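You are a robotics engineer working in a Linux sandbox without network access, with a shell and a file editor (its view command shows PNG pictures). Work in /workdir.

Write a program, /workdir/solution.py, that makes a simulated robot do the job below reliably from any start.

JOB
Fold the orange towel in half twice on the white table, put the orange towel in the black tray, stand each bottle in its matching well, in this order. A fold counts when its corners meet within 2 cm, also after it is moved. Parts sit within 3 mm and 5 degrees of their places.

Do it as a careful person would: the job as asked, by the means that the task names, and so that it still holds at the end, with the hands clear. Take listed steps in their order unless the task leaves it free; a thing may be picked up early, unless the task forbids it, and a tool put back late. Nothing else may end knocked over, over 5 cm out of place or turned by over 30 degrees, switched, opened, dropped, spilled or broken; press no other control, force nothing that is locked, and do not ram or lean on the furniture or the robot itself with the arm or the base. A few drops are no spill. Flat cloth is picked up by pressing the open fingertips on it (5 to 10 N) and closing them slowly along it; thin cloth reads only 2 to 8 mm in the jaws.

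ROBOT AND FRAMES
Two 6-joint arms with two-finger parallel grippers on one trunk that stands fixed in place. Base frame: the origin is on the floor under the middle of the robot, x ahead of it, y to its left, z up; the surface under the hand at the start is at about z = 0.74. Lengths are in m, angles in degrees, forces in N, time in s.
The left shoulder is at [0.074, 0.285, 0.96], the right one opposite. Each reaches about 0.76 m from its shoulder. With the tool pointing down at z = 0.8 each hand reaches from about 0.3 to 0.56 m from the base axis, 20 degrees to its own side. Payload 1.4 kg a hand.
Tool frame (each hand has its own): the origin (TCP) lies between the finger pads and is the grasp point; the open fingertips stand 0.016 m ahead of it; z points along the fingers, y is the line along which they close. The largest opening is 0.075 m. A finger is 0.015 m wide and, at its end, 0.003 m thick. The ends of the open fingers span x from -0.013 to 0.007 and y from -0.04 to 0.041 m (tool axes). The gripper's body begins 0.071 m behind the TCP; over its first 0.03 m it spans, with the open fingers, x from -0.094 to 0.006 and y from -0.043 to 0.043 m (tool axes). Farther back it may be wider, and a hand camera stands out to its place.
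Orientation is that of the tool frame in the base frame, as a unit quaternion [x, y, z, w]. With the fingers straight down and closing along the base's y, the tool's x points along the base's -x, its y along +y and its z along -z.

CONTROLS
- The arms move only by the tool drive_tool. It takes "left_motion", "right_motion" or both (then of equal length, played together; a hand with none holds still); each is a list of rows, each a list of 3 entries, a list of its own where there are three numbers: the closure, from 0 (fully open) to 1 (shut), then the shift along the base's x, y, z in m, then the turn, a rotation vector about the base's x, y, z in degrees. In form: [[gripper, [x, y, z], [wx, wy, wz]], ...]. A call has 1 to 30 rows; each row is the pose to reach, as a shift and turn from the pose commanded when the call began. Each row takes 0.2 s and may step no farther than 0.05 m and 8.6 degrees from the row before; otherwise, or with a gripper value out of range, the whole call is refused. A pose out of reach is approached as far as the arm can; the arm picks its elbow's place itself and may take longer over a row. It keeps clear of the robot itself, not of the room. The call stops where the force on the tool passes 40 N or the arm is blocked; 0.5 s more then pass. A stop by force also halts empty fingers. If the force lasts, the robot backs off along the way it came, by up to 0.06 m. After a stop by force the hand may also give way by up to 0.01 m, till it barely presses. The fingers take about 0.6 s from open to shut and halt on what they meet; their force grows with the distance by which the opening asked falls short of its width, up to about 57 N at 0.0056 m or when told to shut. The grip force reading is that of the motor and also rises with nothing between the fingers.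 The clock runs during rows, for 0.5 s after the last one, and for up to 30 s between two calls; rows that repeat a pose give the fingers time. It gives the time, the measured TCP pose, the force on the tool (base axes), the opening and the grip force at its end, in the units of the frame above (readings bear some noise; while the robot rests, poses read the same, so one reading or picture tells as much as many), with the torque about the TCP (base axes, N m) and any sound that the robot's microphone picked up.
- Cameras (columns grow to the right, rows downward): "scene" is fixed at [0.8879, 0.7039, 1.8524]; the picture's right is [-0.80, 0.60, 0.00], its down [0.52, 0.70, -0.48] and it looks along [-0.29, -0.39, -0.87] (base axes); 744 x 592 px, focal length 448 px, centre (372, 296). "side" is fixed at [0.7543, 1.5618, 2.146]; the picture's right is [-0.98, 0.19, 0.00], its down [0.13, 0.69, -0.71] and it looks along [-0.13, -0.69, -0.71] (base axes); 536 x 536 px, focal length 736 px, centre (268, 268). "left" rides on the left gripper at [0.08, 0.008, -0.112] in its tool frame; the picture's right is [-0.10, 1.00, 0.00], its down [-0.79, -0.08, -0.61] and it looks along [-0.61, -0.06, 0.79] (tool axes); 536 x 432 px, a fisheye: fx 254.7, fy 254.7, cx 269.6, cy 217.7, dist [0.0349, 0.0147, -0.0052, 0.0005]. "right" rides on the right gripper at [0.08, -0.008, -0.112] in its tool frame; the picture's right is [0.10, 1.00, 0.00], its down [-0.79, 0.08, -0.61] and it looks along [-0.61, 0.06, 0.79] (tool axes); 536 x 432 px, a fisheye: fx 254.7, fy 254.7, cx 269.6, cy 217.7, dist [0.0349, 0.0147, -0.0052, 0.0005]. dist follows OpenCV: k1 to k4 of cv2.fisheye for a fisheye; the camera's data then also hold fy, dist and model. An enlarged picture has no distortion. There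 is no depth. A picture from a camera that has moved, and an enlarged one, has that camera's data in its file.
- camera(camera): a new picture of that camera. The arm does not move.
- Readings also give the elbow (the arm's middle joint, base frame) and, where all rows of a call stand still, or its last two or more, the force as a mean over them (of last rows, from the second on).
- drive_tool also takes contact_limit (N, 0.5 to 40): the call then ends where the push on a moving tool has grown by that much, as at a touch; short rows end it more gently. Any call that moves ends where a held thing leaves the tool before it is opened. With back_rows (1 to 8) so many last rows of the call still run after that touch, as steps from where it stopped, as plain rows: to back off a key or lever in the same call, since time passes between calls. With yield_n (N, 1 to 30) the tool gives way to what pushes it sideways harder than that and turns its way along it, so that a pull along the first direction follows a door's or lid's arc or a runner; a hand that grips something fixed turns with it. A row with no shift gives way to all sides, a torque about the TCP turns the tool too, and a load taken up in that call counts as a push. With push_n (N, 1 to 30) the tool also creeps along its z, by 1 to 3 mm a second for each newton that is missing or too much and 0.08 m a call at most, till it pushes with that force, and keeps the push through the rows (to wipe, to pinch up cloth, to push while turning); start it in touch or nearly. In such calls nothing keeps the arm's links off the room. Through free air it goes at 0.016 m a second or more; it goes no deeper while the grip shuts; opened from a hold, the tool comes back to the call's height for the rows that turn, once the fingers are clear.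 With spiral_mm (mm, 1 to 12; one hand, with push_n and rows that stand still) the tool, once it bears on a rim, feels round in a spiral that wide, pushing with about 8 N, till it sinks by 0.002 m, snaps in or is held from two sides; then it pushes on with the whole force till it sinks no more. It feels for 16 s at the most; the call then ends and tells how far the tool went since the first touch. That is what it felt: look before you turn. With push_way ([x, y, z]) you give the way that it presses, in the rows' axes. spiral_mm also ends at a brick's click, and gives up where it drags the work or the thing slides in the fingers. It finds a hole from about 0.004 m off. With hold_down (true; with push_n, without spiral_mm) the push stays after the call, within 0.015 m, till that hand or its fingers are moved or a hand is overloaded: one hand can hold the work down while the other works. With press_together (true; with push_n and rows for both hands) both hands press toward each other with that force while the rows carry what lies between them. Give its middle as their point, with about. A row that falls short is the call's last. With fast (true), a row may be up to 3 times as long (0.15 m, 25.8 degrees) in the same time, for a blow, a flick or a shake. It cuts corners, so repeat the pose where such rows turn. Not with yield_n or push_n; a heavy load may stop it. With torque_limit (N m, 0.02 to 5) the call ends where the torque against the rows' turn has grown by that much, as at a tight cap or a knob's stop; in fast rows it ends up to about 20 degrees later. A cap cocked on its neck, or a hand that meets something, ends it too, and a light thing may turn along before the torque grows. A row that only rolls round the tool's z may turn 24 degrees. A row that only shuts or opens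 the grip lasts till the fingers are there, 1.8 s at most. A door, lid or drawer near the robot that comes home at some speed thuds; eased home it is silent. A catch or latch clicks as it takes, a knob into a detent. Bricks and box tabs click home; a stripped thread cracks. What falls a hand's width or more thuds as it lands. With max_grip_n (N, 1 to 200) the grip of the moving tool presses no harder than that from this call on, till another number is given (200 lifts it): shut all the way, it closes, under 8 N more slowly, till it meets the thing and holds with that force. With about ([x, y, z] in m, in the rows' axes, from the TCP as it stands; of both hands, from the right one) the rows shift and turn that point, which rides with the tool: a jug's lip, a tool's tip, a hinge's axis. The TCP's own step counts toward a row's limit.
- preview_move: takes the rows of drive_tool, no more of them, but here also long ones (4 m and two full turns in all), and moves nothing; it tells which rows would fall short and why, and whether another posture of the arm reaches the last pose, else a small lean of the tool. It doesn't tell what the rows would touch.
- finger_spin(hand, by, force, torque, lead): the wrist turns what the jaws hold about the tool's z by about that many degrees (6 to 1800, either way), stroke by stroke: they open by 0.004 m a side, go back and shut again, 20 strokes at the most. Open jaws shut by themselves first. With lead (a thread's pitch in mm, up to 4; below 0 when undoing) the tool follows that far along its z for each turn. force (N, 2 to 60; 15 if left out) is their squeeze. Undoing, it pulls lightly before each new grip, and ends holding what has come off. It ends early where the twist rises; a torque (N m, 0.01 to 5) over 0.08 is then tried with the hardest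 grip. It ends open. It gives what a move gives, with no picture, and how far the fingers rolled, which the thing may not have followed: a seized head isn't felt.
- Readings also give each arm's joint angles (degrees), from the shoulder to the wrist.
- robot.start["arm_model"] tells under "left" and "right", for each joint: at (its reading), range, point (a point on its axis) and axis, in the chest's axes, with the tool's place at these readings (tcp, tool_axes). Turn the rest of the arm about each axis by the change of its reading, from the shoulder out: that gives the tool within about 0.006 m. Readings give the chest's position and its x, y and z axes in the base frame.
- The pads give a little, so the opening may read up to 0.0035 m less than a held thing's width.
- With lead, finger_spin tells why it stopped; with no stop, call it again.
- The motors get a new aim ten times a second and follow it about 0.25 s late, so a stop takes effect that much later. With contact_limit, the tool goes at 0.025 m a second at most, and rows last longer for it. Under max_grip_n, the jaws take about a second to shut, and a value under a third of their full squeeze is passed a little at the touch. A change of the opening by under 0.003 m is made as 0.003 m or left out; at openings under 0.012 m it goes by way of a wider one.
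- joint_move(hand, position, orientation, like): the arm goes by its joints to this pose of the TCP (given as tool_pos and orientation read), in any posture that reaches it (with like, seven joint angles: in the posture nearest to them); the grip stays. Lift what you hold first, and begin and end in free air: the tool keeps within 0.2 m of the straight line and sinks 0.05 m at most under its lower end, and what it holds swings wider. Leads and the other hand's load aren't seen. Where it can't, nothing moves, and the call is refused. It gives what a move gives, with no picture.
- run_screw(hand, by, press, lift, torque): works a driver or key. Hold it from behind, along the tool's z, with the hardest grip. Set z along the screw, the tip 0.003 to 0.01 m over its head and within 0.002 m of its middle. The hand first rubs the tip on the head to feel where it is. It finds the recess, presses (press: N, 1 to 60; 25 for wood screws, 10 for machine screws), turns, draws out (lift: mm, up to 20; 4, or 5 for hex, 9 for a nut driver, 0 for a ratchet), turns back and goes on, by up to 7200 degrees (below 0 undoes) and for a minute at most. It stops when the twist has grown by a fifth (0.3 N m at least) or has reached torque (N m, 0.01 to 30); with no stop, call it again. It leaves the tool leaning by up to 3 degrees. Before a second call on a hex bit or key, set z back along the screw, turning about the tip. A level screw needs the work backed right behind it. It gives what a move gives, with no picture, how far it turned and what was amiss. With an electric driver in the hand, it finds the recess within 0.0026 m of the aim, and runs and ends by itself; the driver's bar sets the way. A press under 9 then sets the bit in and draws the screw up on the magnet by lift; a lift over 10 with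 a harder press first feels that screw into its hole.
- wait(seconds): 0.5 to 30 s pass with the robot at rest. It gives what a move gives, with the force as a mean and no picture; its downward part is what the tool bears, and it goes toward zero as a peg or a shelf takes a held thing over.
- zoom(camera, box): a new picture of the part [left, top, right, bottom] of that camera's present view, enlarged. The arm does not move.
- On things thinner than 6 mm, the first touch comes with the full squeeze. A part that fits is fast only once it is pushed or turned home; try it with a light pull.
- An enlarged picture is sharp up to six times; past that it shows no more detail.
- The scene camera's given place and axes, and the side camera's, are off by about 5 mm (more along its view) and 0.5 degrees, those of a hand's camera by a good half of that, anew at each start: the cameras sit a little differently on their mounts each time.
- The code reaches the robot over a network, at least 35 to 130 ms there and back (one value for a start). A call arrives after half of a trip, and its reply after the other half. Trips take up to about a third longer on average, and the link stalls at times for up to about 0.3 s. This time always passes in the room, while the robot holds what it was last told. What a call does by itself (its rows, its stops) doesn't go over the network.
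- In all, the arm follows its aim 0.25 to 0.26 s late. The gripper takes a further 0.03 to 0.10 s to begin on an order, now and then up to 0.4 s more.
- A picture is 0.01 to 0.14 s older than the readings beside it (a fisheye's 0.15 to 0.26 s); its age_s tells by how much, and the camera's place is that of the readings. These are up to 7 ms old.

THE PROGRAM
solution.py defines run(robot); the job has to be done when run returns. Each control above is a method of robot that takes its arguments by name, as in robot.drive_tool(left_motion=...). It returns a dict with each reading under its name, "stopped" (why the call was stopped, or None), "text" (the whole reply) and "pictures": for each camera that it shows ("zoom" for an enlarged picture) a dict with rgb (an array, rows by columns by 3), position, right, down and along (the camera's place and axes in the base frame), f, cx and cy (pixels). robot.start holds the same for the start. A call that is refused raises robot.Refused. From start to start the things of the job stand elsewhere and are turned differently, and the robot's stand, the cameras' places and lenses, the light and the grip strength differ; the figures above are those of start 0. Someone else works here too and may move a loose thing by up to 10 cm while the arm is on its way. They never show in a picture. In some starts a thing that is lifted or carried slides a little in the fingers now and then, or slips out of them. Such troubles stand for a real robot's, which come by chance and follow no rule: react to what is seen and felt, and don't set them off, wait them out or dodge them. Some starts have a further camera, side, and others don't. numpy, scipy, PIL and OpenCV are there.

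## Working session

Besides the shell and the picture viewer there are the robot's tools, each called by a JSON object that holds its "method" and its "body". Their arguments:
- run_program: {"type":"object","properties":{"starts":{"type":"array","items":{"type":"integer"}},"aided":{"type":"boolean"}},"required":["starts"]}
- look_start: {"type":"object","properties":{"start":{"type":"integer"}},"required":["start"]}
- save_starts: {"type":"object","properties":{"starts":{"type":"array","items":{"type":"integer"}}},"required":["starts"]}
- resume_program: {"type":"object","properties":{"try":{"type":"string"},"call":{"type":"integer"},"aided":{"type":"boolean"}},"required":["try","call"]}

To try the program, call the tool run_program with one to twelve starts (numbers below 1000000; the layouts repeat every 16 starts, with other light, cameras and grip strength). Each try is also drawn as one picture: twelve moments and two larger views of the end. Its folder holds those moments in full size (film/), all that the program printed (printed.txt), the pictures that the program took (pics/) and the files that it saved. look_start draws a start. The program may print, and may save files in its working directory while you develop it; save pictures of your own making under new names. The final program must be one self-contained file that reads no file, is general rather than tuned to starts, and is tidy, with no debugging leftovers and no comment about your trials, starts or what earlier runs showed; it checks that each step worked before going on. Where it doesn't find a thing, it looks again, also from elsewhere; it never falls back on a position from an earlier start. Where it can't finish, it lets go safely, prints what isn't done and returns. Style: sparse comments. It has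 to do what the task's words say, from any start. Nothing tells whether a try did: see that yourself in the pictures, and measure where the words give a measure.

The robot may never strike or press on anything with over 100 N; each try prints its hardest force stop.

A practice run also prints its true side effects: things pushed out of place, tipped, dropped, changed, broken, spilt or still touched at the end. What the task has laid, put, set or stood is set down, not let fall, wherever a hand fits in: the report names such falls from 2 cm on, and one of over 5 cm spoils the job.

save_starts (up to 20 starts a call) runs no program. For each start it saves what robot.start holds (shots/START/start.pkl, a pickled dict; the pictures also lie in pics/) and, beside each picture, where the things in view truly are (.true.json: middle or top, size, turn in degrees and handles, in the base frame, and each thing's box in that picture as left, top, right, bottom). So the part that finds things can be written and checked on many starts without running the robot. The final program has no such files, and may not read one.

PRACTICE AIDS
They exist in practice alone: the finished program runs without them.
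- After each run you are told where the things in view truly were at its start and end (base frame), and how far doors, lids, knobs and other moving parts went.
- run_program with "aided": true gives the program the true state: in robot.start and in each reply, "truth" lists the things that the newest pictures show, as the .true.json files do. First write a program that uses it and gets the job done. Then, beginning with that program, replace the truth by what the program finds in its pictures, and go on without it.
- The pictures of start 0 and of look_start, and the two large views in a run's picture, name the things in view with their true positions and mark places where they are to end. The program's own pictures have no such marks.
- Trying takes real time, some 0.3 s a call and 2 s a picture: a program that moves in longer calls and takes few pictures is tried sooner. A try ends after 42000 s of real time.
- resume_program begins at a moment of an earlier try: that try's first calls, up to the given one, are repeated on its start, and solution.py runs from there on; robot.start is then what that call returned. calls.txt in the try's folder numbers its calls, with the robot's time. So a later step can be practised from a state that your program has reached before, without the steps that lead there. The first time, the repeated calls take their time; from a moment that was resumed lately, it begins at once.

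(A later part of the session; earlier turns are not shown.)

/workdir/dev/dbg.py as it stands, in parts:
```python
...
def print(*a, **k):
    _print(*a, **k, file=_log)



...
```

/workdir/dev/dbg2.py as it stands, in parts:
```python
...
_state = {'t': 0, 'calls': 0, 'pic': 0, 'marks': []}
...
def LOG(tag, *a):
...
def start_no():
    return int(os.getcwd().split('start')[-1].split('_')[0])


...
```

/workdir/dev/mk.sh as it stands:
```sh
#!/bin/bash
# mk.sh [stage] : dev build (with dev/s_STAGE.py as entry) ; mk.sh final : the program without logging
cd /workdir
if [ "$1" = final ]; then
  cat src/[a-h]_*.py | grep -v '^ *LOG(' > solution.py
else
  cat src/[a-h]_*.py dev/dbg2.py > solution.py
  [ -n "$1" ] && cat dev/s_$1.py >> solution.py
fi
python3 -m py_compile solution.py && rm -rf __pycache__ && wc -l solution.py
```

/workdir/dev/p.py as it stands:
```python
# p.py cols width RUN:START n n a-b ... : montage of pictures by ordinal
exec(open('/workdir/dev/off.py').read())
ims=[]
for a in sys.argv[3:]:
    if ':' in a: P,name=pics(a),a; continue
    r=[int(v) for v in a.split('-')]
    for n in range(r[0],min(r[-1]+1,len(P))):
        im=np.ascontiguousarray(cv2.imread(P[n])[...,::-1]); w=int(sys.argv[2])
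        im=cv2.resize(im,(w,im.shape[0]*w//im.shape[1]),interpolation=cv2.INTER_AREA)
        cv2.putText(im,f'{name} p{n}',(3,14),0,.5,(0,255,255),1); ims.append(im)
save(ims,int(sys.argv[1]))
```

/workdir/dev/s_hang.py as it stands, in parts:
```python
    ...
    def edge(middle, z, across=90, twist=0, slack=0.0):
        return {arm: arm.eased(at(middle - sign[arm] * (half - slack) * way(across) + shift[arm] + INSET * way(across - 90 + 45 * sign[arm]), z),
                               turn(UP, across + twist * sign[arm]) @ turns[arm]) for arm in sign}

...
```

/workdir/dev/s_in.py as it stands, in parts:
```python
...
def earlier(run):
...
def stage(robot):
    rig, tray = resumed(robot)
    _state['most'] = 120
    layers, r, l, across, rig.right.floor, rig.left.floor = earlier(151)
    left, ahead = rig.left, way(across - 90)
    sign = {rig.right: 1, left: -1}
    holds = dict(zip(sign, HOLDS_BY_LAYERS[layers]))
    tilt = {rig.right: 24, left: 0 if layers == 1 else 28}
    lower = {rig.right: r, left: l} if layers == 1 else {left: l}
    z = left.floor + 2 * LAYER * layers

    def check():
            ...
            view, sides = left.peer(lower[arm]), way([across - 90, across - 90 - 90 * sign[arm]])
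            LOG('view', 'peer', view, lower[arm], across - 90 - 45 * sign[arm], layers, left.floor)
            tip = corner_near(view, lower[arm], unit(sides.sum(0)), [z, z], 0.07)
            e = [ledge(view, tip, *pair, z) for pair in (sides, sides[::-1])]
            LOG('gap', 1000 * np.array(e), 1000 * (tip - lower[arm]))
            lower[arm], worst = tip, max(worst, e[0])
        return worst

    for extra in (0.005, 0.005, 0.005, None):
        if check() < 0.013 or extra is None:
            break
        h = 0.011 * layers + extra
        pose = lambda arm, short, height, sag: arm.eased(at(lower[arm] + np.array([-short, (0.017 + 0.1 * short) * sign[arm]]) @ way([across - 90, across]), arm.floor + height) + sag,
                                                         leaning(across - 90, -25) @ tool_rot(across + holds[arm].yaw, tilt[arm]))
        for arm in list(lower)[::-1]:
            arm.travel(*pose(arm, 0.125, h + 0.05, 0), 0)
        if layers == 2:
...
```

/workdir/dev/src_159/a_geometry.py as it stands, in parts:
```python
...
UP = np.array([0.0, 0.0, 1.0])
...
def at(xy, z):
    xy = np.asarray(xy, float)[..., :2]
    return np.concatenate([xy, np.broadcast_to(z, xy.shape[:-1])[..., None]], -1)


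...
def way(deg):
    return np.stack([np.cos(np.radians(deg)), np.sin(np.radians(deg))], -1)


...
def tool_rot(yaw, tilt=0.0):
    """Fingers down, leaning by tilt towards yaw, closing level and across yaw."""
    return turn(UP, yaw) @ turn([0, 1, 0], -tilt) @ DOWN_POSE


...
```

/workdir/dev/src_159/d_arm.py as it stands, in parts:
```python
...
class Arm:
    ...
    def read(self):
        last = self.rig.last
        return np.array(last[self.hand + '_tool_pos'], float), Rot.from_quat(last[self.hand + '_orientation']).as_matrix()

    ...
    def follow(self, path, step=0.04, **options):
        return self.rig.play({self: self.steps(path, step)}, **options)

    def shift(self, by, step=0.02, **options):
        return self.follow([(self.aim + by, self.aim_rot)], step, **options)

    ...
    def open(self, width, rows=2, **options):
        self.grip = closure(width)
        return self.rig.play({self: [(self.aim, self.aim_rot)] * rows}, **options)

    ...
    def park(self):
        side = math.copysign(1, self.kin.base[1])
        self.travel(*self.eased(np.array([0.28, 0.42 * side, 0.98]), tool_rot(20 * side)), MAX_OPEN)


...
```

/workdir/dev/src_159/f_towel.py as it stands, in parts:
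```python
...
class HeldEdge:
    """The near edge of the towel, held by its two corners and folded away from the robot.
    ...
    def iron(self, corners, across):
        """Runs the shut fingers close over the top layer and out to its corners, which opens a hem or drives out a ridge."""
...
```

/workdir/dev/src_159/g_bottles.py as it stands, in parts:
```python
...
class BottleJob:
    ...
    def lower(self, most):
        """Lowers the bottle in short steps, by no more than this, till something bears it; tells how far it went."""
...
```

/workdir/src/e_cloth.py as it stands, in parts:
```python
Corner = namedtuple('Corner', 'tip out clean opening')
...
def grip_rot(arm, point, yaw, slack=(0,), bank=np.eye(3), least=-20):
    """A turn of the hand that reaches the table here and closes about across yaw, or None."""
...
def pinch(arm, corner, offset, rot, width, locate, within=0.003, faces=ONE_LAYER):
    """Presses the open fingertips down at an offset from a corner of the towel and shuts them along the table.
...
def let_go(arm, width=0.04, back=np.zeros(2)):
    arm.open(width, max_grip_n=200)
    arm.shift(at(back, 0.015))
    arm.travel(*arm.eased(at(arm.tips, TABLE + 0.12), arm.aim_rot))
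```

View /tmp/m.png

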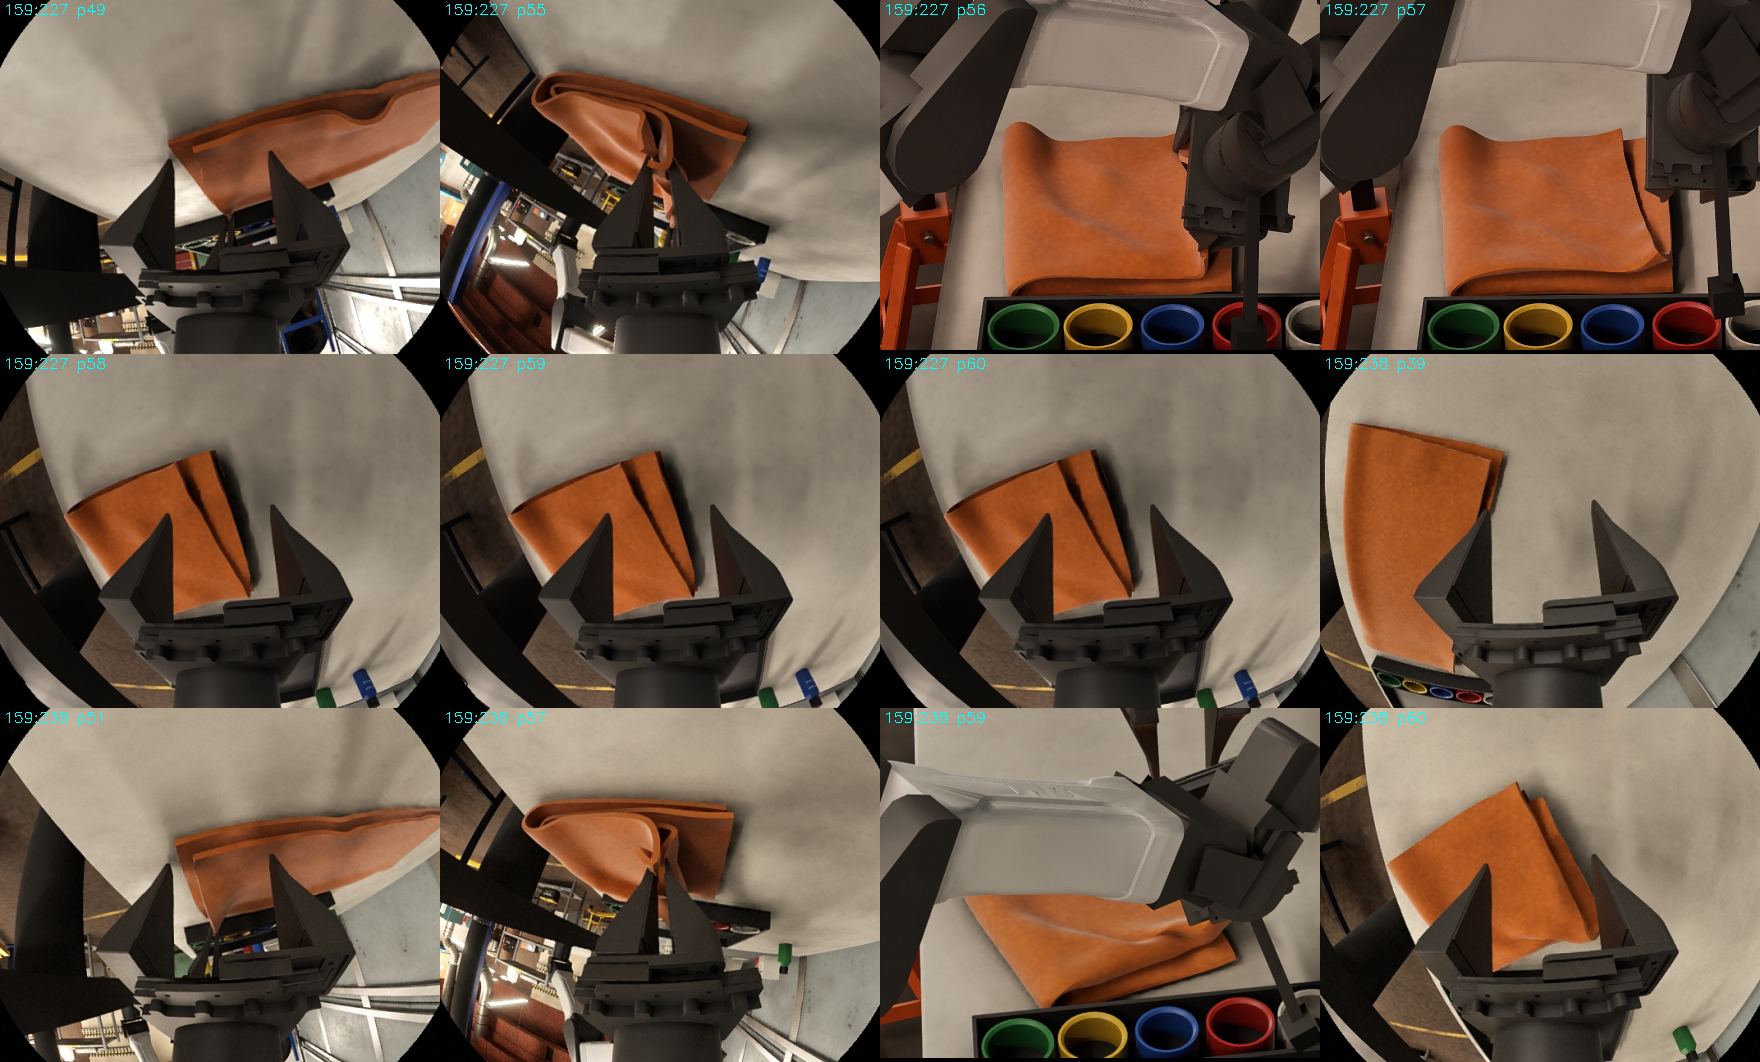

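```bash
cd /workdir && cat > dev/f8.py <<'EOF'
import sys,glob,re,ast,numpy as np,itertools
np.set_printoptions(precision=2,suppress=True,linewidth=200)
num=lambda s:[float(x) for x in re.findall(r'-?\d+\.?\d*',s)]
raws=lambda s:[np.array(ast.literal_eval(x),float) for x in re.findall(r'raw (.*)',s)]
D={'right':[],'left':[]}
for r in sys.argv[1:]:
  for d in glob.glob(f'/workdir/runs/{r}_start*'):
    L=open(d+'/log.txt').read(); s=int(d.split('start')[-1])
    if 'stage fold1' not in L: continue
    full=L.split('stage fold1')[1]; P=full.split('stage ')[0].split('do not meet')[0]
    if '] tips' not in P: continue
    pre=raws(P)[0]; far=np.argsort(-pre[:,0]); f=far[:2][np.argsort(pre[far[:2],1])]; n=far[2:][np.argsort(pre[far[2:],1])]
    RR=raws(full.split('] tips')[1]); R=RR[2]; e=R[f[1]]-R[f[0]]; e=e[:2]/np.linalg.norm(e[:2]); u=np.array([[e[1],-e[0]],e])
    t=num(re.findall(r'\] tips (.*)',P)[0]); ins=num(re.findall(r'insets (.*)',P)[0]); ed=num(re.findall(r'\] edge (.*)',P)[-1])
    for i,h in enumerate(D):
      A=u@(R[n[i]]-R[f[i]])[:2]
      if abs(A[0])>40: continue
      sh=num(re.findall(f'shut {h} (.*)',P)[-1]); tl=num(re.findall(f'touch {h} (.*)',P)[-1])
      F=dict(cz=pre[n[i],2]-740,lz=RR[0][n[i],2]-740,shx=sh[0],shy=sh[1],shz=sh[2],fz=sh[5],f0=tl[5],missx=tl[1],missy=tl[2],stop=len(re.findall(f'call {h}.*left the tool',P)),w=1000*num(re.findall(f'held {h} (.*)',P)[-1])[0],tx=t[6*i],ty=t[6*i+1],tz=t[6*i+2],bank=t[6*i+4],span=1000*ins[2],acr0=ins[3],edge=1000*ed[0],acr=ed[1],y=R[f[i],1],x=pre[n[i],0])
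      D[h].append((s%16,f'{r}:{s}',A,F))
for h,rows in D.items():
  rows.sort(key=lambda r:r[2][0]); K=list(rows[0][3]); print(h+' '*(19-len(h))+' '.join(f'{k:>4}' for k in K))
  for l,n,A,F in rows[:5]+rows[-7:]: print(f'{l:2} {n} '+''.join(f'{x:4.0f}' for x in A)+' '.join(f'{F[k]:4.0f}' for k in K))
  X=np.array([[r[3][k] for k in K] for r in rows]); Y=np.array([r[2] for r in rows]); print(' '*19+' '.join(f'{x:4.0f}' for x in X.mean(0)))
  for j,nm in ((0,'along'),(1,'lat')):
    y=Y[:,j]; print(nm,y.mean().round(1),'sd',y.std().round(1),' '.join(f'{k} {np.corrcoef(X[:,i],y)[0,1]:.2f}' for i,k in enumerate(K) if abs(np.corrcoef(X[:,i],y)[0,1])>.3))
    for m in (1,2,3):
      best=[]
      for c in itertools.combinations(range(2,len(K)),m):
        M=np.c_[X[:,c]-X[:,c].mean(0),np.ones(len(y))]; w=np.linalg.lstsq(M,y,rcond=None)[0]; best.append((float((y-M@w).std().round(1)),[K[i] for i in c],w))
      print('  ',sorted(best,key=lambda b:b[0])[0])
EOF
python3 dev/f8.py 145 146 147 151 159; grep -c 'left the tool' runs/159*/log.txt | paste -s
```

```text
right                cz   lz  shx  shy  shz   fz   f0 missx missy stop    w   tx   ty   tz bank span acr0 edge  acr    y    x
15 151:207  -10  -2  24   18   12   15   11    1    5   -1    0    1    4  -51   10   16  -17  349   95  356   92  137  352
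11 145:171  -10  -5  26   17   13   13    9    3    4    1    1    0    4  -48   14   18  -10  358   92  347   92  126  419
 7 159:231   -8  -3  25   18   11   12    8    5    6    0    2    0    4  -48   14   15  -18  359   96  354   92  127  365
10 146:186   -8  -8  25   19    5   12    7    0    3    2    0    1    5  -48   15   16  -19  344   91  355   90  194  333
 1 146:177   -7 -15  22   13    8   10    4    5    4   -1   -2    0    5  -49   12   12  -20  348   98  353   90   74  379
12 146:172    3   3  32   18    8    8    4    4    5    1   -0    0    5  -50   12   18   -8  340   91  360   94  131  374
13 147:189    3  -5  32   16    8    6    2    9    7    1   -1    0    5  -49   10   14   -4  347   95  348   91   32  376
 0 146:176    4 -15  33   18    7    3    2    6    5   -1   -0    0    5  -49    8   13  -17  346   82  348   91   81  298
 8 145:168    4   2  19   13    7   13    6    2    4    0   -2    0    6  -48   12   17  -18  346   89  349   89  181  365
14 147:190    7  -2  19   12    9   10    5    3    4   -0   -1    0    5  -48   13   17  -13  352   90  356   91  111  396
 6 147:182    8  -5  18    9    6    3    2    5    5   -0    0    0    5  -49    9   14  -10  353   99  353   91   76  368
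 2 147:194   11   0  20   12   11   12    8    0    5   -3    1    1    5  -48    7   16  -17  347   95  358   91  173  349
                     28   19    8    8    5    4    4    0   -0    0    5  -49   11   15  -15  350   91  352   91  106  364
along -1.1 sd 3.9 shz -0.39 ty -0.30
   (3.6, ['shz'], array([-0.75, -1.06]))
   (3.4, ['shz', 'y'], array([-1.05,  0.02, -1.06]))
   (3.4, ['shx', 'shz', 'y'], array([ 0.2 , -1.21,  0.03, -1.06]))
lat -5.9 sd 4.3 shy 0.42 shz 0.41 fz -0.34 edge 0.35 y 0.41
   (3.9, ['shy'], array([ 0.57, -5.86]))
   (3.6, ['span', 'y'], array([ 0.26,  0.04, -5.86]))
   (3.4, ['span', 'edge', 'y'], array([ 0.23,  0.27,  0.03, -5.86]))
left                 cz   lz  shx  shy  shz   fz   f0 missx missy stop    w   tx   ty   tz bank span acr0 edge  acr    y    x
 5 145:165  -12 -12  24   15   12   -5    3    8    8   -1    0    0    4  -53  -27   14  -26  351   95  349   89  369  336
14 159:238   -9 -12  24   21   14    1    2    9    7    1    0    0    4  -54  -28   15  -11  350   98  352   86  471  349
15 146:175   -7 -12  21   14    5   -1    2    6    4    0    2    0   15  -56  -34   21  -25  358   89  348   93  495  383
 2 147:194   -5  -5  25   20   10    2    4    6    4    0   -3    0    4  -52  -25   14  -24  347   95  358   91  525  322
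 8 145:168   -5  -9  32   24   10   -0    2    8    6   -2    2    0    5  -56  -25   14  -21  346   89  349   89  532  362
 8 147:200    7 -24  29   22    8   -1    2    7    4   -0    2    0    4  -51  -31   15  -22  330   92  354   91  522  355
 0 151:208    9 -19  23   18    9    2    2    9    7   -1   -0    0   12  -53  -33   15  -26  348   99  351   91  428  328
 0 147:192   10 -14  21   16    8   -0    2    8    6   -1   -0    0   12  -54  -31   14  -29  343   86  346   91  433  371
 1 146:177   10 -18  24   17   10    2    2    8    6   -1   -0    0   12  -54  -32   15  -26  348   98  353   90  433  328
 1 151:193   11 -15  22   17    6   -0    2    7    9    1    1    0   12  -53  -34   14  -26  346   93  352   91  428  311
 1 145:161   17 -22  31   23   10   -0    2    7    5   -1    1    0    6  -49  -35   14  -26  358   85  352   96  458  400
 2 159:226   23 -21  28   25    2   -2    4    1    6   -2   -0    1    5  -55  -31   16  -24  338   97  350   92  529  322
                     27   21    9    0    2    7    6   -1    0    0    6  -53  -30   15  -23  350   91  352   91  460  358
along 1.7 sd 5.6 shx -0.43 stop 0.32 ty -0.39 acr 0.33
   (5.0, ['shx'], array([-1.11,  1.72]))
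   (4.7, ['shx', 'ty'], array([-0.91, -0.65,  1.72]))
   (4.5, ['shx', 'missx', 'ty'], array([-1.03, -1.26, -0.64,  1.72]))
lat -13.0 sd 3.9 tx -0.31 ty 0.36 y 0.35
   (3.6, ['ty'], array([  0.55, -12.99]))
   (3.4, ['shx', 'y'], array([  0.59,   0.03, -12.99]))
   (3.3, ['shx', 'tx', 'y'], array([  0.62,  -0.56,   0.03, -12.99]))
runs/159_start224/log.txt:4	runs/159_start225/log.txt:1	runs/159_start226/log.txt:3	runs/159_start227/log.txt:0	runs/159_start230/log.txt:0	runs/159_start231/log.txt:1	runs/159_start232/log.txt:2	runs/159_start233/log.txt:2	runs/159_start234/log.txt:0	runs/159_start236/log.txt:0	runs/159_start238/log.txt:1	runs/159_start239/log.txt:1
```

```bash
cd /workdir && python3 - <<'EOF'
s=open('dev/s_in.py').read()
s=s[:s.index("    for extra in")].replace("207: 2}","227: 2, 238: 1}").replace("earlier(151)","earlier(151 if start_no() < 220 else 159)")+'''    check()
    arm = left
    for width in (0.022, 0.028, 0.034):
        C = _state['corners']
        spot = lower[left] + np.array([-0.05, -0.04]) @ way([across - 90, across])
        rot = tool_rot(across - 90, 10)
        try:
            pinch(arm, Corner(spot, ahead, 0, 180), np.zeros(2), rot, width, None, 1)
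        except Setback as e:
            LOG('setback', e)
            let_go(arm)
            LOG('snap', rig, at(spot, 0.77), 0.1)
            continue
        arm.shift(UP * 0.012)
        LOG('snap', rig, at(spot, 0.77), 0.1)
        arm.shift(at(0.03 * ahead, 0))
        LOG('snap', rig, at(spot, 0.77), 0.1)
        let_go(arm)
        check()
        break
'''
open('dev/s_np.py','w').write(s)
EOF
bash dev/mk.sh np; sed -i 's/in rows\[:5\]+rows\[-7:\]/in [r for r in rows if r[3]["w"]>5.5]/' dev/f8.py;  python3 dev/f8.py 145 146 147 151 159 | grep -v '^ *(' | cut -c1-100
```

```text
2243 solution.py
right                cz   lz  shx  shy  shz   fz   f0 missx missy stop    w   tx   ty   tz bank span
 1 147:193   -6  -8  19   19    8    8    5    4    4   -1   -0    0   11  -50   10   12  -20  357  
 8 147:200   -4 -14  22    9    6    7    4    4    4    2    1    0    6  -50    9   22  -14  330  
 1 159:225   -3  -6  23   17    7    8    4    5    4   -1    1    0   11  -50   12   11  -19  355  
 0 159:224   -2 -11  34   32    5    2    2    7    5   -0   -2    1   14  -49   11   21  -14  342  
 2 151:210    0   0  19   13    8   10    5    3    3   -2   -1    0    8  -49   12   17  -19  352  
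 9 159:233    1 -10  18   15    6    4    3    6    5    1    0    1    6  -50   13   15  -16  340  
 2 159:226    2 -11  23   16    8    8    5    4    5    1    3    0   11  -45    9   17  -16  338  
 8 145:168    4   2  19   13    7   13    6    2    4    0   -2    0    6  -48   12   17  -18  346  
                     28   19    8    8    5    4    4    0   -0    0    5  -49   11   15  -15  350  
along -1.1 sd 3.9 shz -0.39 ty -0.30
lat -5.9 sd 4.3 shy 0.42 shz 0.41 fz -0.34 edge 0.35 y 0.41
left                 cz   lz  shx  shy  shz   fz   f0 missx missy stop    w   tx   ty   tz bank span
15 146:175   -7 -12  21   14    5   -1    2    6    4    0    2    0   15  -56  -34   21  -25  358  
 8 151:216   -2  -7  36   30    9    2    2   10    7   -2   -2    0    6  -55  -28   14  -20  345  
 1 147:193   -1 -10  21   19    8   -1    2    7    4   -0    2    0   11  -53  -31   14  -26  357  
 8 146:184   -1  -6  38   32    9    1    2    8    7   -1   -1    0    6  -54  -26   15  -21  345  
 2 145:162    2 -10  34   36   10   -0    2    7    7   -2    1    0   14  -59  -30   19  -24  347  
 0 145:160    2 -15  24   19    9   -2    2    6    4   -2    2    1   12  -52  -32   15  -26  350  
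 2 151:210    2  -8  16   16   13    4    3   10    8   -0    0    0    6  -55  -32   18  -24  352  
 2 146:178    3  -8  21   23    9    2    2    9    6   -2    0    0   14  -59  -28   20  -24  345  
15 159:239    3 -11  27   21    9    2    2    6    5   -2   -2    0    6  -56  -31   16  -28  349  
13 146:173    3 -16  21   18    8   -2    2    6    6   -2    2    0   12  -54  -32   15  -17  359  
 8 159:232    3 -10  21   13    9   -0    2    8    9   -1   -0    0    6  -52  -35   14  -21  341  
 9 159:233    3 -17  23   17   10   -1    2    6    4   -3    0    1   12  -53  -27   15  -20  340  
11 145:171    4 -17  22   16    8   -1    2    7    5   -1    1    0    6  -53  -29   17  -15  358  
 0 159:224    4 -13  23   18    6    0    2    7    8    0   -0    1   12  -54  -31   15  -27  342  
 0 146:176    6 -16  24   16    5   -1    2    7    7    1    0    0   10  -55  -31   14  -26  346  
 0 151:208    9 -19  23   18    9    2    2    9    7   -1   -0    0   12  -53  -33   15  -26  348  
 0 147:192   10 -14  21   16    8   -0    2    8    6   -1   -0    0   12  -54  -31   14  -29  343  
 1 146:177   10 -18  24   17   10    2    2    8    6   -1   -0    0   12  -54  -32   15  -26  348  
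 1 151:193   11 -15  22   17    6   -0    2    7    9    1    1    0   12  -53  -34   14  -26  346  
 1 145:161   17 -22  31   23   10   -0    2    7    5   -1    1    0    6  -49  -35   14  -26  358  
                     27   21    9    0    2    7    6   -1    0    0    6  -53  -30   15  -23  350  
along 1.7 sd 5.6 shx -0.43 stop 0.32 ty -0.39 acr 0.33
lat -13.0 sd 3.9 tx -0.31 ty 0.36 y 0.35
```

{"method": "resume_program", "body": {"try": "151_start198", "call": 233, "aided": true}}

```text
start 198: the program ran to its end; ended at 391 s after 34 calls; force stops 0; side effects: none; picture: runs/160_start198/film.png
truly, at the start (base frame, m): orange towel middle [0.469, 0.289, 0.76], its own corners [[0.447, 0.352, 0.743], [0.341, 0.279, 0.743], [0.599, 0.153, 0.746], [0.488, 0.399, 0.746]], 35% lying open; white table top [0.6, 0.065, 0.74], turned -90.0 degrees; black tray top [0.42, -0.158, 0.744], turned -90.0 degrees; glaze bottle middle [0.252, -0.382, 0.795], turned -143.0 degrees; polish bottle middle [0.349, -0.343, 0.795], turned -166.0 degrees; sealant bottle middle [0.665, -0.273, 0.79], turned 138.0 degrees; compound bottle middle [0.419, -0.407, 0.79], turned -111.0 degrees; wax bottle middle [0.562, -0.37, 0.785], turned 127.0 degrees; black tray middle [0.42, -0.125, 0.755], turned -90.0 degrees
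truly, at the end (base frame, m): orange towel middle [0.355, 0.144, 0.752], its own corners [[0.428, 0.235, 0.755], [0.426, 0.239, 0.749], [0.425, 0.236, 0.743], [0.419, 0.24, 0.763]], 26% lying open; white table top [0.6, 0.065, 0.74], turned -90.0 degrees; black tray top [0.42, -0.158, 0.744], turned -90.0 degrees; glaze bottle middle [0.252, -0.382, 0.795], turned -143.0 degrees; polish bottle middle [0.349, -0.343, 0.795], turned -166.0 degrees; sealant bottle middle [0.665, -0.273, 0.79], turned 138.0 degrees; compound bottle middle [0.419, -0.407, 0.79], turned -111.0 degrees; wax bottle middle [0.562, -0.37, 0.785], turned 127.0 degrees; black tray middle [0.42, -0.125, 0.755], turned -90.0 degrees
```

```bash
cd /workdir; for d in runs/160_*; do echo $d; grep -v raw $d/log.txt | cut -c1-200; done; python3 dev/p.py 4 460 160:198 2-9
```

```text
runs/160_start198
[3 p1] mount left [-0.6 -1.2  7.2] 1.0000
[3 p1] gap [36.5  1.5] [1.5 4.2] (ALL 39 (427 236 743) ((0 3 8) (1 -2 16) (-36 -11 23)))
[7 p2] hover left [0. 0.]
[9 p2] touch left floor 0.7509 miss [-1.6 -1. ] True (-2.9000 1.4000 13.5000)
[10 p2] shut left [ 5.6 -2.2  0.5] (-1.0000 -0.1000 11.1000)
[11 p2] held left 0.0000
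[11 p2] setback the fingers did not catch the towel
[15 p3] snap ALL 38 (426 237 743) ((0 3 7) (3 -2 14) (-34 -11 24))
[19 p4] hover left [0. 0.]
[21 p4] touch left floor 0.7511 miss [-0.7483  0.2381] True (-4.1000 2.1000 14.5000)
[22 p4] shut left [ 3.  -0.   3.4] (-0.2000 1.0000 13.4000)
[23 p4] held left 0.0040
[25 p5] snap ALL 44 (425 236 743) ((0 3 6) (3 -1 12) (-36 -21 36))
[27 p6] snap ALL 28 (425 236 743) ((0 3 6) (3 -1 12) (-7 -24 40))
[33 p7] gap [8.5 0. ] [-0.9  2.6] (ALL 10 (425 236 743) ((1 3 6) (3 -1 12) (-6 4 20)))
[33 p7] end 391.0000
```

```bash
cd /workdir && python3 - <<'EOF'
s=open('dev/s_np.py').read()
s=s[:s.index("    check()\n    arm = left")]+'''    edge = HeldEdge(rig, tray, Corner(r, ahead, 0, 0), Corner(l, ahead, 0, 0), 1)
    edge.tilt = tilt
    lower[rig.right] = lower[rig.right] + [0.029, 0.003]
    edge.iron(lower, across)
    rig.right.park()
    check()
    for arm, move, width in ((left, 0.02, 0.028), (left, -0.02, 0.028), (rig.right, 0.012, 0.028)):
        spot = lower[arm] + np.array([-0.016, 0.045 * sign[arm]]) @ way([across - 90, across])
        rot = grip_rot(left, spot, across - 90)
        try:
            pinch(left, Corner(spot, ahead, 0, 180), np.zeros(2), rot, width, None, 1)
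        except Setback as e:
            LOG('setback', e)
            let_go(left)
            LOG('snap', rig, at(spot, 0.77), 0.1)
            continue
        if move < 0:
            left.follow([(left.aim + at(x * ahead, h), left.aim_rot) for x, h in ((-0.03, 0.04), (-0.09, 0.09), (-0.13, 0.12), (-0.09, 0.09), (-0.05, 0.045), (move, 0))], 0.02)
        else:
            left.shift(at(move * ahead, 0))
        LOG('snap', rig, at(spot, 0.77), 0.1)
        let_go(left)
        check()
'''
open('dev/s_n1.py','w').write(s)
EOF
bash dev/mk.sh n1
```

```text
2246 solution.py
```

{"method": "resume_program", "body": {"try": "151_start199", "call": 169, "aided": true}}

```text
start 199: the program ran to its end; ended at 348 s after 52 calls; force stops 0; side effects: none; picture: runs/161_start199/film.png
truly, at the start (base frame, m): orange towel middle [0.398, 0.407, 0.759], its own corners [[0.324, 0.462, 0.743], [0.294, 0.348, 0.743], [0.573, 0.357, 0.745], [0.408, 0.523, 0.743]], 31% lying open; white table top [0.55, 0.115, 0.74], turned -90.0 degrees; black tray top [0.37, -0.108, 0.744], turned -90.0 degrees; glaze bottle middle [0.327, -0.305, 0.795], turned 20.0 degrees; polish bottle middle [0.395, -0.37, 0.795], turned 10.0 degrees; sealant bottle middle [0.257, -0.414, 0.79], turned 83.0 degrees; compound bottle middle [0.481, -0.403, 0.79], turned 16.0 degrees; wax bottle middle [0.638, -0.307, 0.785], turned 86.0 degrees; black tray middle [0.37, -0.075, 0.755], turned -90.0 degrees; timing belt middle [0.43, -0.735, 0.751], turned 0.0 degrees
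truly, at the end (base frame, m): orange towel middle [0.379, 0.289, 0.746], its own corners [[0.427, 0.469, 0.751], [0.504, 0.136, 0.755], [0.498, 0.143, 0.748], [0.421, 0.482, 0.743]], 51% lying open; white table top [0.55, 0.115, 0.74], turned -90.0 degrees; black tray top [0.37, -0.108, 0.744], turned -90.0 degrees; glaze bottle middle [0.327, -0.305, 0.795], turned 20.0 degrees; polish bottle middle [0.395, -0.37, 0.795], turned 10.0 degrees; sealant bottle middle [0.257, -0.414, 0.79], turned 83.0 degrees; compound bottle middle [0.481, -0.403, 0.79], turned 16.0 degrees; wax bottle middle [0.638, -0.307, 0.785], turned 86.0 degrees; black tray middle [0.37, -0.075, 0.755], turned -90.0 degrees; timing belt middle [0.43, -0.735, 0.751], turned 0.0 degrees
```

```bash
cd /workdir; for d in runs/161_*; do echo $d; grep -v 'raw\|hover\|mount' $d/log.txt | cut -c1-200; done; python3 dev/p.py 4 420 161:199 4-16
```

```text
runs/161_start199
[9 p1] gap [0. 0.] [45.7  7.6] ((497 143 749) (6 -7 8) (424 480 743) (3 -16 13))
[12 p2] gap [ 1.  10.5] [2.  2.2] ((497 143 749) (6 -7 8) (424 480 743) (3 -16 13))
[18 p3] touch left floor 0.7429 miss [-0.34   -1.2136] True (-3.3000 -1.7000 9.2000)
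[19 p3] call left  [ 2.9 -0.6 18.5] 0.6000 stopped in row 9 (left hand): the held thing left the tool; the commanded pose is now the measured one
[20 p3] shut left [0.7 0.6 4.7] (-0.2000 -0.3000 0.8000)
[21 p3] held left 0.0000
[21 p3] setback the fingers did not catch the towel
[25 p4] snap (497 142 749) (6 -7 8) (422 480 743) (5 -14 8)
[31 p5] touch left floor 0.7436 miss [-2.6  1.1] True (-1.2000 -0.1000 8.0000)
[33 p5] shut left [ 2.6 -0.2 -0.3] (-0.2000 -0.1000 9.1000)
[34 p5] held left 0.0000
[34 p5] setback the fingers did not catch the towel
[38 p6] snap (497 142 749) (6 -7 8) (422 481 743) (5 -12 8)
[44 p7] touch left floor 0.7432 miss [-2.2 -0.1] True (-1.4000 1.7000 6.8000)
[46 p7] shut left [ 3.8 -2.7 -0.2] (0.1000 -0.6000 8.8000)
[47 p7] held left 0.0000
[47 p7] setback the fingers did not catch the towel
[51 p8] snap (498 143 748) (6 -7 7) (421 482 743) (6 -13 8)
[51 p8] end 348.1000
```

```bash
cd /workdir && python3 - <<'EOF'
s=open('dev/s_n1.py').read()
s=s[:s.index("    for arm, move, width")]+'''    widths = [0.034, 0.04, 0.046]
    for arm, move in ((left, -0.015), (left, 0.015), (rig.right, 0.012)):
        spot = lower[arm] + np.array([-0.016 - 0.015 * (arm is left and move > 0), 0.045 * sign[arm]]) @ way([across - 90, across])
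        rot = grip_rot(left, spot, across - 90)
        for width in list(widths):
            try:
                pinch(left, Corner(spot, ahead, 0, 180), np.zeros(2), rot, width, None, 1)
                break
            except Setback as e:
                LOG('setback', e, width)
                let_go(left)
                del widths[0]
        LOG('snap', rig, at(spot, 0.77), 0.1)
        if move < 0:
            left.follow([(left.aim + at(x * ahead, h), left.aim_rot) for x, h in ((-0.03, 0.04), (-0.09, 0.09), (-0.13, 0.12), (-0.09, 0.09), (-0.05, 0.045), (move, 0))], 0.02)
        else:
            left.shift(at(move * ahead, 0))
        LOG('snap', rig, at(spot, 0.77), 0.1)
        let_go(left)
        check()
'''
open('dev/s_n1.py','w').write(s)
EOF
bash dev/mk.sh n1
```

```text
2249 solution.py
```

{"method": "resume_program", "body": {"try": "151_start199", "call": 169, "aided": true}}

```text
start 199: the program ran to its end; ended at 412 s after 89 calls; force stops 0; side effects: none; picture: runs/162_start199/film.png
truly, at the start (base frame, m): orange towel middle [0.398, 0.407, 0.759], its own corners [[0.324, 0.462, 0.743], [0.294, 0.348, 0.743], [0.573, 0.357, 0.745], [0.408, 0.523, 0.743]], 31% lying open; white table top [0.55, 0.115, 0.74], turned -90.0 degrees; black tray top [0.37, -0.108, 0.744], turned -90.0 degrees; glaze bottle middle [0.327, -0.305, 0.795], turned 20.0 degrees; polish bottle middle [0.395, -0.37, 0.795], turned 10.0 degrees; sealant bottle middle [0.257, -0.414, 0.79], turned 83.0 degrees; compound bottle middle [0.481, -0.403, 0.79], turned 16.0 degrees; wax bottle middle [0.638, -0.307, 0.785], turned 86.0 degrees; black tray middle [0.37, -0.075, 0.755], turned -90.0 degrees; timing belt middle [0.43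, -0.735, 0.751], turned 0.0 degrees
truly, at the end (base frame, m): orange towel middle [0.377, 0.321, 0.748], its own corners [[0.446, 0.457, 0.752], [0.493, 0.28, 0.753], [0.509, 0.157, 0.747], [0.441, 0.491, 0.743]], 50% lying open; white table top [0.55, 0.115, 0.74], turned -90.0 degrees; black tray top [0.37, -0.108, 0.744], turned -90.0 degrees; glaze bottle middle [0.327, -0.305, 0.795], turned 20.0 degrees; polish bottle middle [0.395, -0.37, 0.795], turned 10.0 degrees; sealant bottle middle [0.257, -0.414, 0.79], turned 83.0 degrees; compound bottle middle [0.481, -0.403, 0.79], turned 16.0 degrees; wax bottle middle [0.638, -0.307, 0.785], turned 86.0 degrees; timing belt middle [0.43, -0.735, 0.751], turned 0.0 degrees; black tray middle [0.37, -0.075, 0.755], turned -90.0 degrees
```

```bash
cd /workdir; for d in runs/162_*; do echo $d; grep -v 'raw\|hover\|mount' $d/log.txt | cut -c1-200; done; python3 dev/p.py 4 420 162:199 3-17
```

```text
runs/162_start199
[9 p1] gap [0. 0.] [45.5  1.5] ((496 137 749) (6 -7 8) (425 480 743) (2 -17 14))
[12 p2] gap [ 2.5 10.5] [3.6 1.5] ((496 137 749) (6 -7 8) (425 480 743) (2 -17 14))
[18 p3] touch left floor 0.7432 miss [-0.5931 -0.5188] True (-2.6000 -1.4000 9.6000)
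[19 p3] shut left [ 1.8 -0.6  0.5] (-0.6000 -1.7000 9.4000)
[20 p3] held left 0.0039
[21 p4] snap (497 144 749) (5 -6 8) (427 478 743) (2 -34 7)
[23 p5] snap (488 151 750) (-9 122 3) (433 488 743) (-22 -45 6)
[29 p6] gap [0. 0.] [-10.   22.9] ((488 151 750) (-9 122 3) (433 488 743) (-22 -43 5))
[32 p7] gap [0. 0.] [ 6.  11.3] ((488 151 750) (-9 122 3) (433 488 743) (-22 -43 5))
[38 p8] touch left floor 0.7437 miss [-2.9 -0.7] True (-1.6000 -1.4000 7.7000)
[40 p8] shut left [ 3.8 -3.2 -0.5] (0.2000 -0.6000 9.5000)
[41 p8] held left 0.0037
[42 p9] snap (488 155 750) (-7 123 3) (435 497 743) (-25 -59 16)
[44 p10] snap (488 155 750) (-7 123 3) (435 497 743) (-8 -54 23)
[50 p11] gap [0. 0.] [0.6 7.3] ((488 155 750) (-7 123 3) (435 497 743) (8 -36 9))
[53 p12] gap [ 0. 29.] [3.  9.3] ((488 155 750) (-7 123 3) (435 497 743) (8 -36 9))
[59 p13] touch left floor 0.7407 miss [-1.3072  0.2596] True (-0.9000 0.8000 4.9000)
[61 p13] call left  [ 3.  -1.8 17. ] 1.2000 stopped in row 8 (left hand): the held thing left the tool; the commanded pose is now the measured one
[62 p13] shut left [ 2.9 -3.7  3.8] (-0.5000 0.4000 1.6000)
[63 p13] held left 0.0000
[63 p13] setback the fingers did not catch the towel 0.0340
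[72 p14] touch left floor 0.7405 miss [-1.7  0.6] True (-3.1000 1.1000 6.4000)
[74 p14] call left  [ 1.6 -2.1 20.2] 0.5000 stopped in row 6 (left hand): the held thing left the tool; the commanded pose is now the measured one
[75 p14] shut left [ 2.5 -1.2  2.8] (0.1000 0.3000 0.3000)
[76 p14] held left 0.0032
[77 p15] snap (484 279 753) (7 -99 3) (441 492 743) (4 -35 9)
[79 p16] snap (492 278 758) (13 -100 8) (441 491 743) (5 -34 9)
[85 p17] gap [0. 0.] [18.2 -1.9] ((509 157 747) (-16 123 6) (441 491 743) (5 -34 9))
[88 p18] gap [ 0.5 28. ] [ 6.  -5.8] ((509 157 747) (-16 123 6) (441 491 743) (5 -34 9))
[88 p18] end 411.5000
```

```bash
cd /workdir && ls && ls src dev && wc -l src/*.py && cat dev/mk.sh
```

```text
dev
pics
runs
shots
solution.py
src
start0
dev:
all.sh
b.sh
base.py
batch.sh
c1.py
c2.py
c3.py
cal_views.pkl
crop.py
dbg.py
dbg2.py
e1.py
e10.py
e11.py
e12.py
e13.py
e14.py
e15.py
e16.py
e2.py
e3.py
e4.py
e5.py
e6.py
e7.py
e8.py
e9.py
f1.py
f2.py
f3.py
f4.py
f5.py
f6.py
f7.py
f8.py
fl.py
last.sh
lg.sh
mk.sh
mo.py
mont.py
off.py
old_f_towel_045.py
p.py
pl.py
pulls.py
pv.py
pw.py
r.sh
s2.py
s_b2.py
s_bite.py
s_bot.py
s_d2.py
s_d3.py
s_d4.py
s_dr.py
s_f1.py
s_f2.py
s_f3.py
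s_f4.py
s_fa.py
s_fb.py
s_fl.py
s_fl0.py
s_g2.py
s_h1.py
s_hang.py
s_hg.py
s_in.py
s_ir.py
s_jam.py
s_kin.py
s_l1.py
s_level.py
s_n1.py
s_np.py
s_pl.py
s_rep.py
s_rot.py
s_rub.py
s_sc.py
s_sk.py
s_sp.py
s_sq.py
s_st.py
s_tb.py
s_tw.py
s_un.py
s_ut.py
s_v2.py
s_var.py
s_vw.py
see.py
sn.sh
snaps.sh
spv.sh
src_064
src_076
src_078
src_083
src_092
src_107
src_114
src_124
src_144
src_145
src_146
src_147
src_151
src_159
st.sh
starts
sub.py
sum.py
sw.py
t1.py
t2.py
t6.sh
t_cam.py
t_kin.py
t_kin2.py
t_kin3.py
t_kin4.py
t_lack.py
t_plan.py
t_reach.py
t_ring.py
t_ring2.py
t_shape.py
t_top.py
tail.sh
tip.py
top.py
truths.py
two.sh
utv.sh
v2.sh
var.py
w1.py
x_new.py
z.py

src:
a_geometry.py
b_view.py
c_things.py
d_arm.py
e_cloth.py
f_towel.py
g_bottles.py
h_run.py
    95 src/a_geometry.py
   133 src/b_view.py
   245 src/c_things.py
   299 src/d_arm.py
   233 src/e_cloth.py
   524 src/f_towel.py
   411 src/g_bottles.py
    58 src/h_run.py
  1998 total
#!/bin/bash
# mk.sh [stage] : dev build (with dev/s_STAGE.py as entry) ; mk.sh final : the program without logging
cd /workdir
if [ "$1" = final ]; then
  cat src/[a-h]_*.py | grep -v '^ *LOG(' > solution.py
else
  cat src/[a-h]_*.py dev/dbg2.py > solution.py
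  [ -n "$1" ] && cat dev/s_$1.py >> solution.py
fi
python3 -m py_compile solution.py && rm -rf __pycache__ && wc -l solution.py
```

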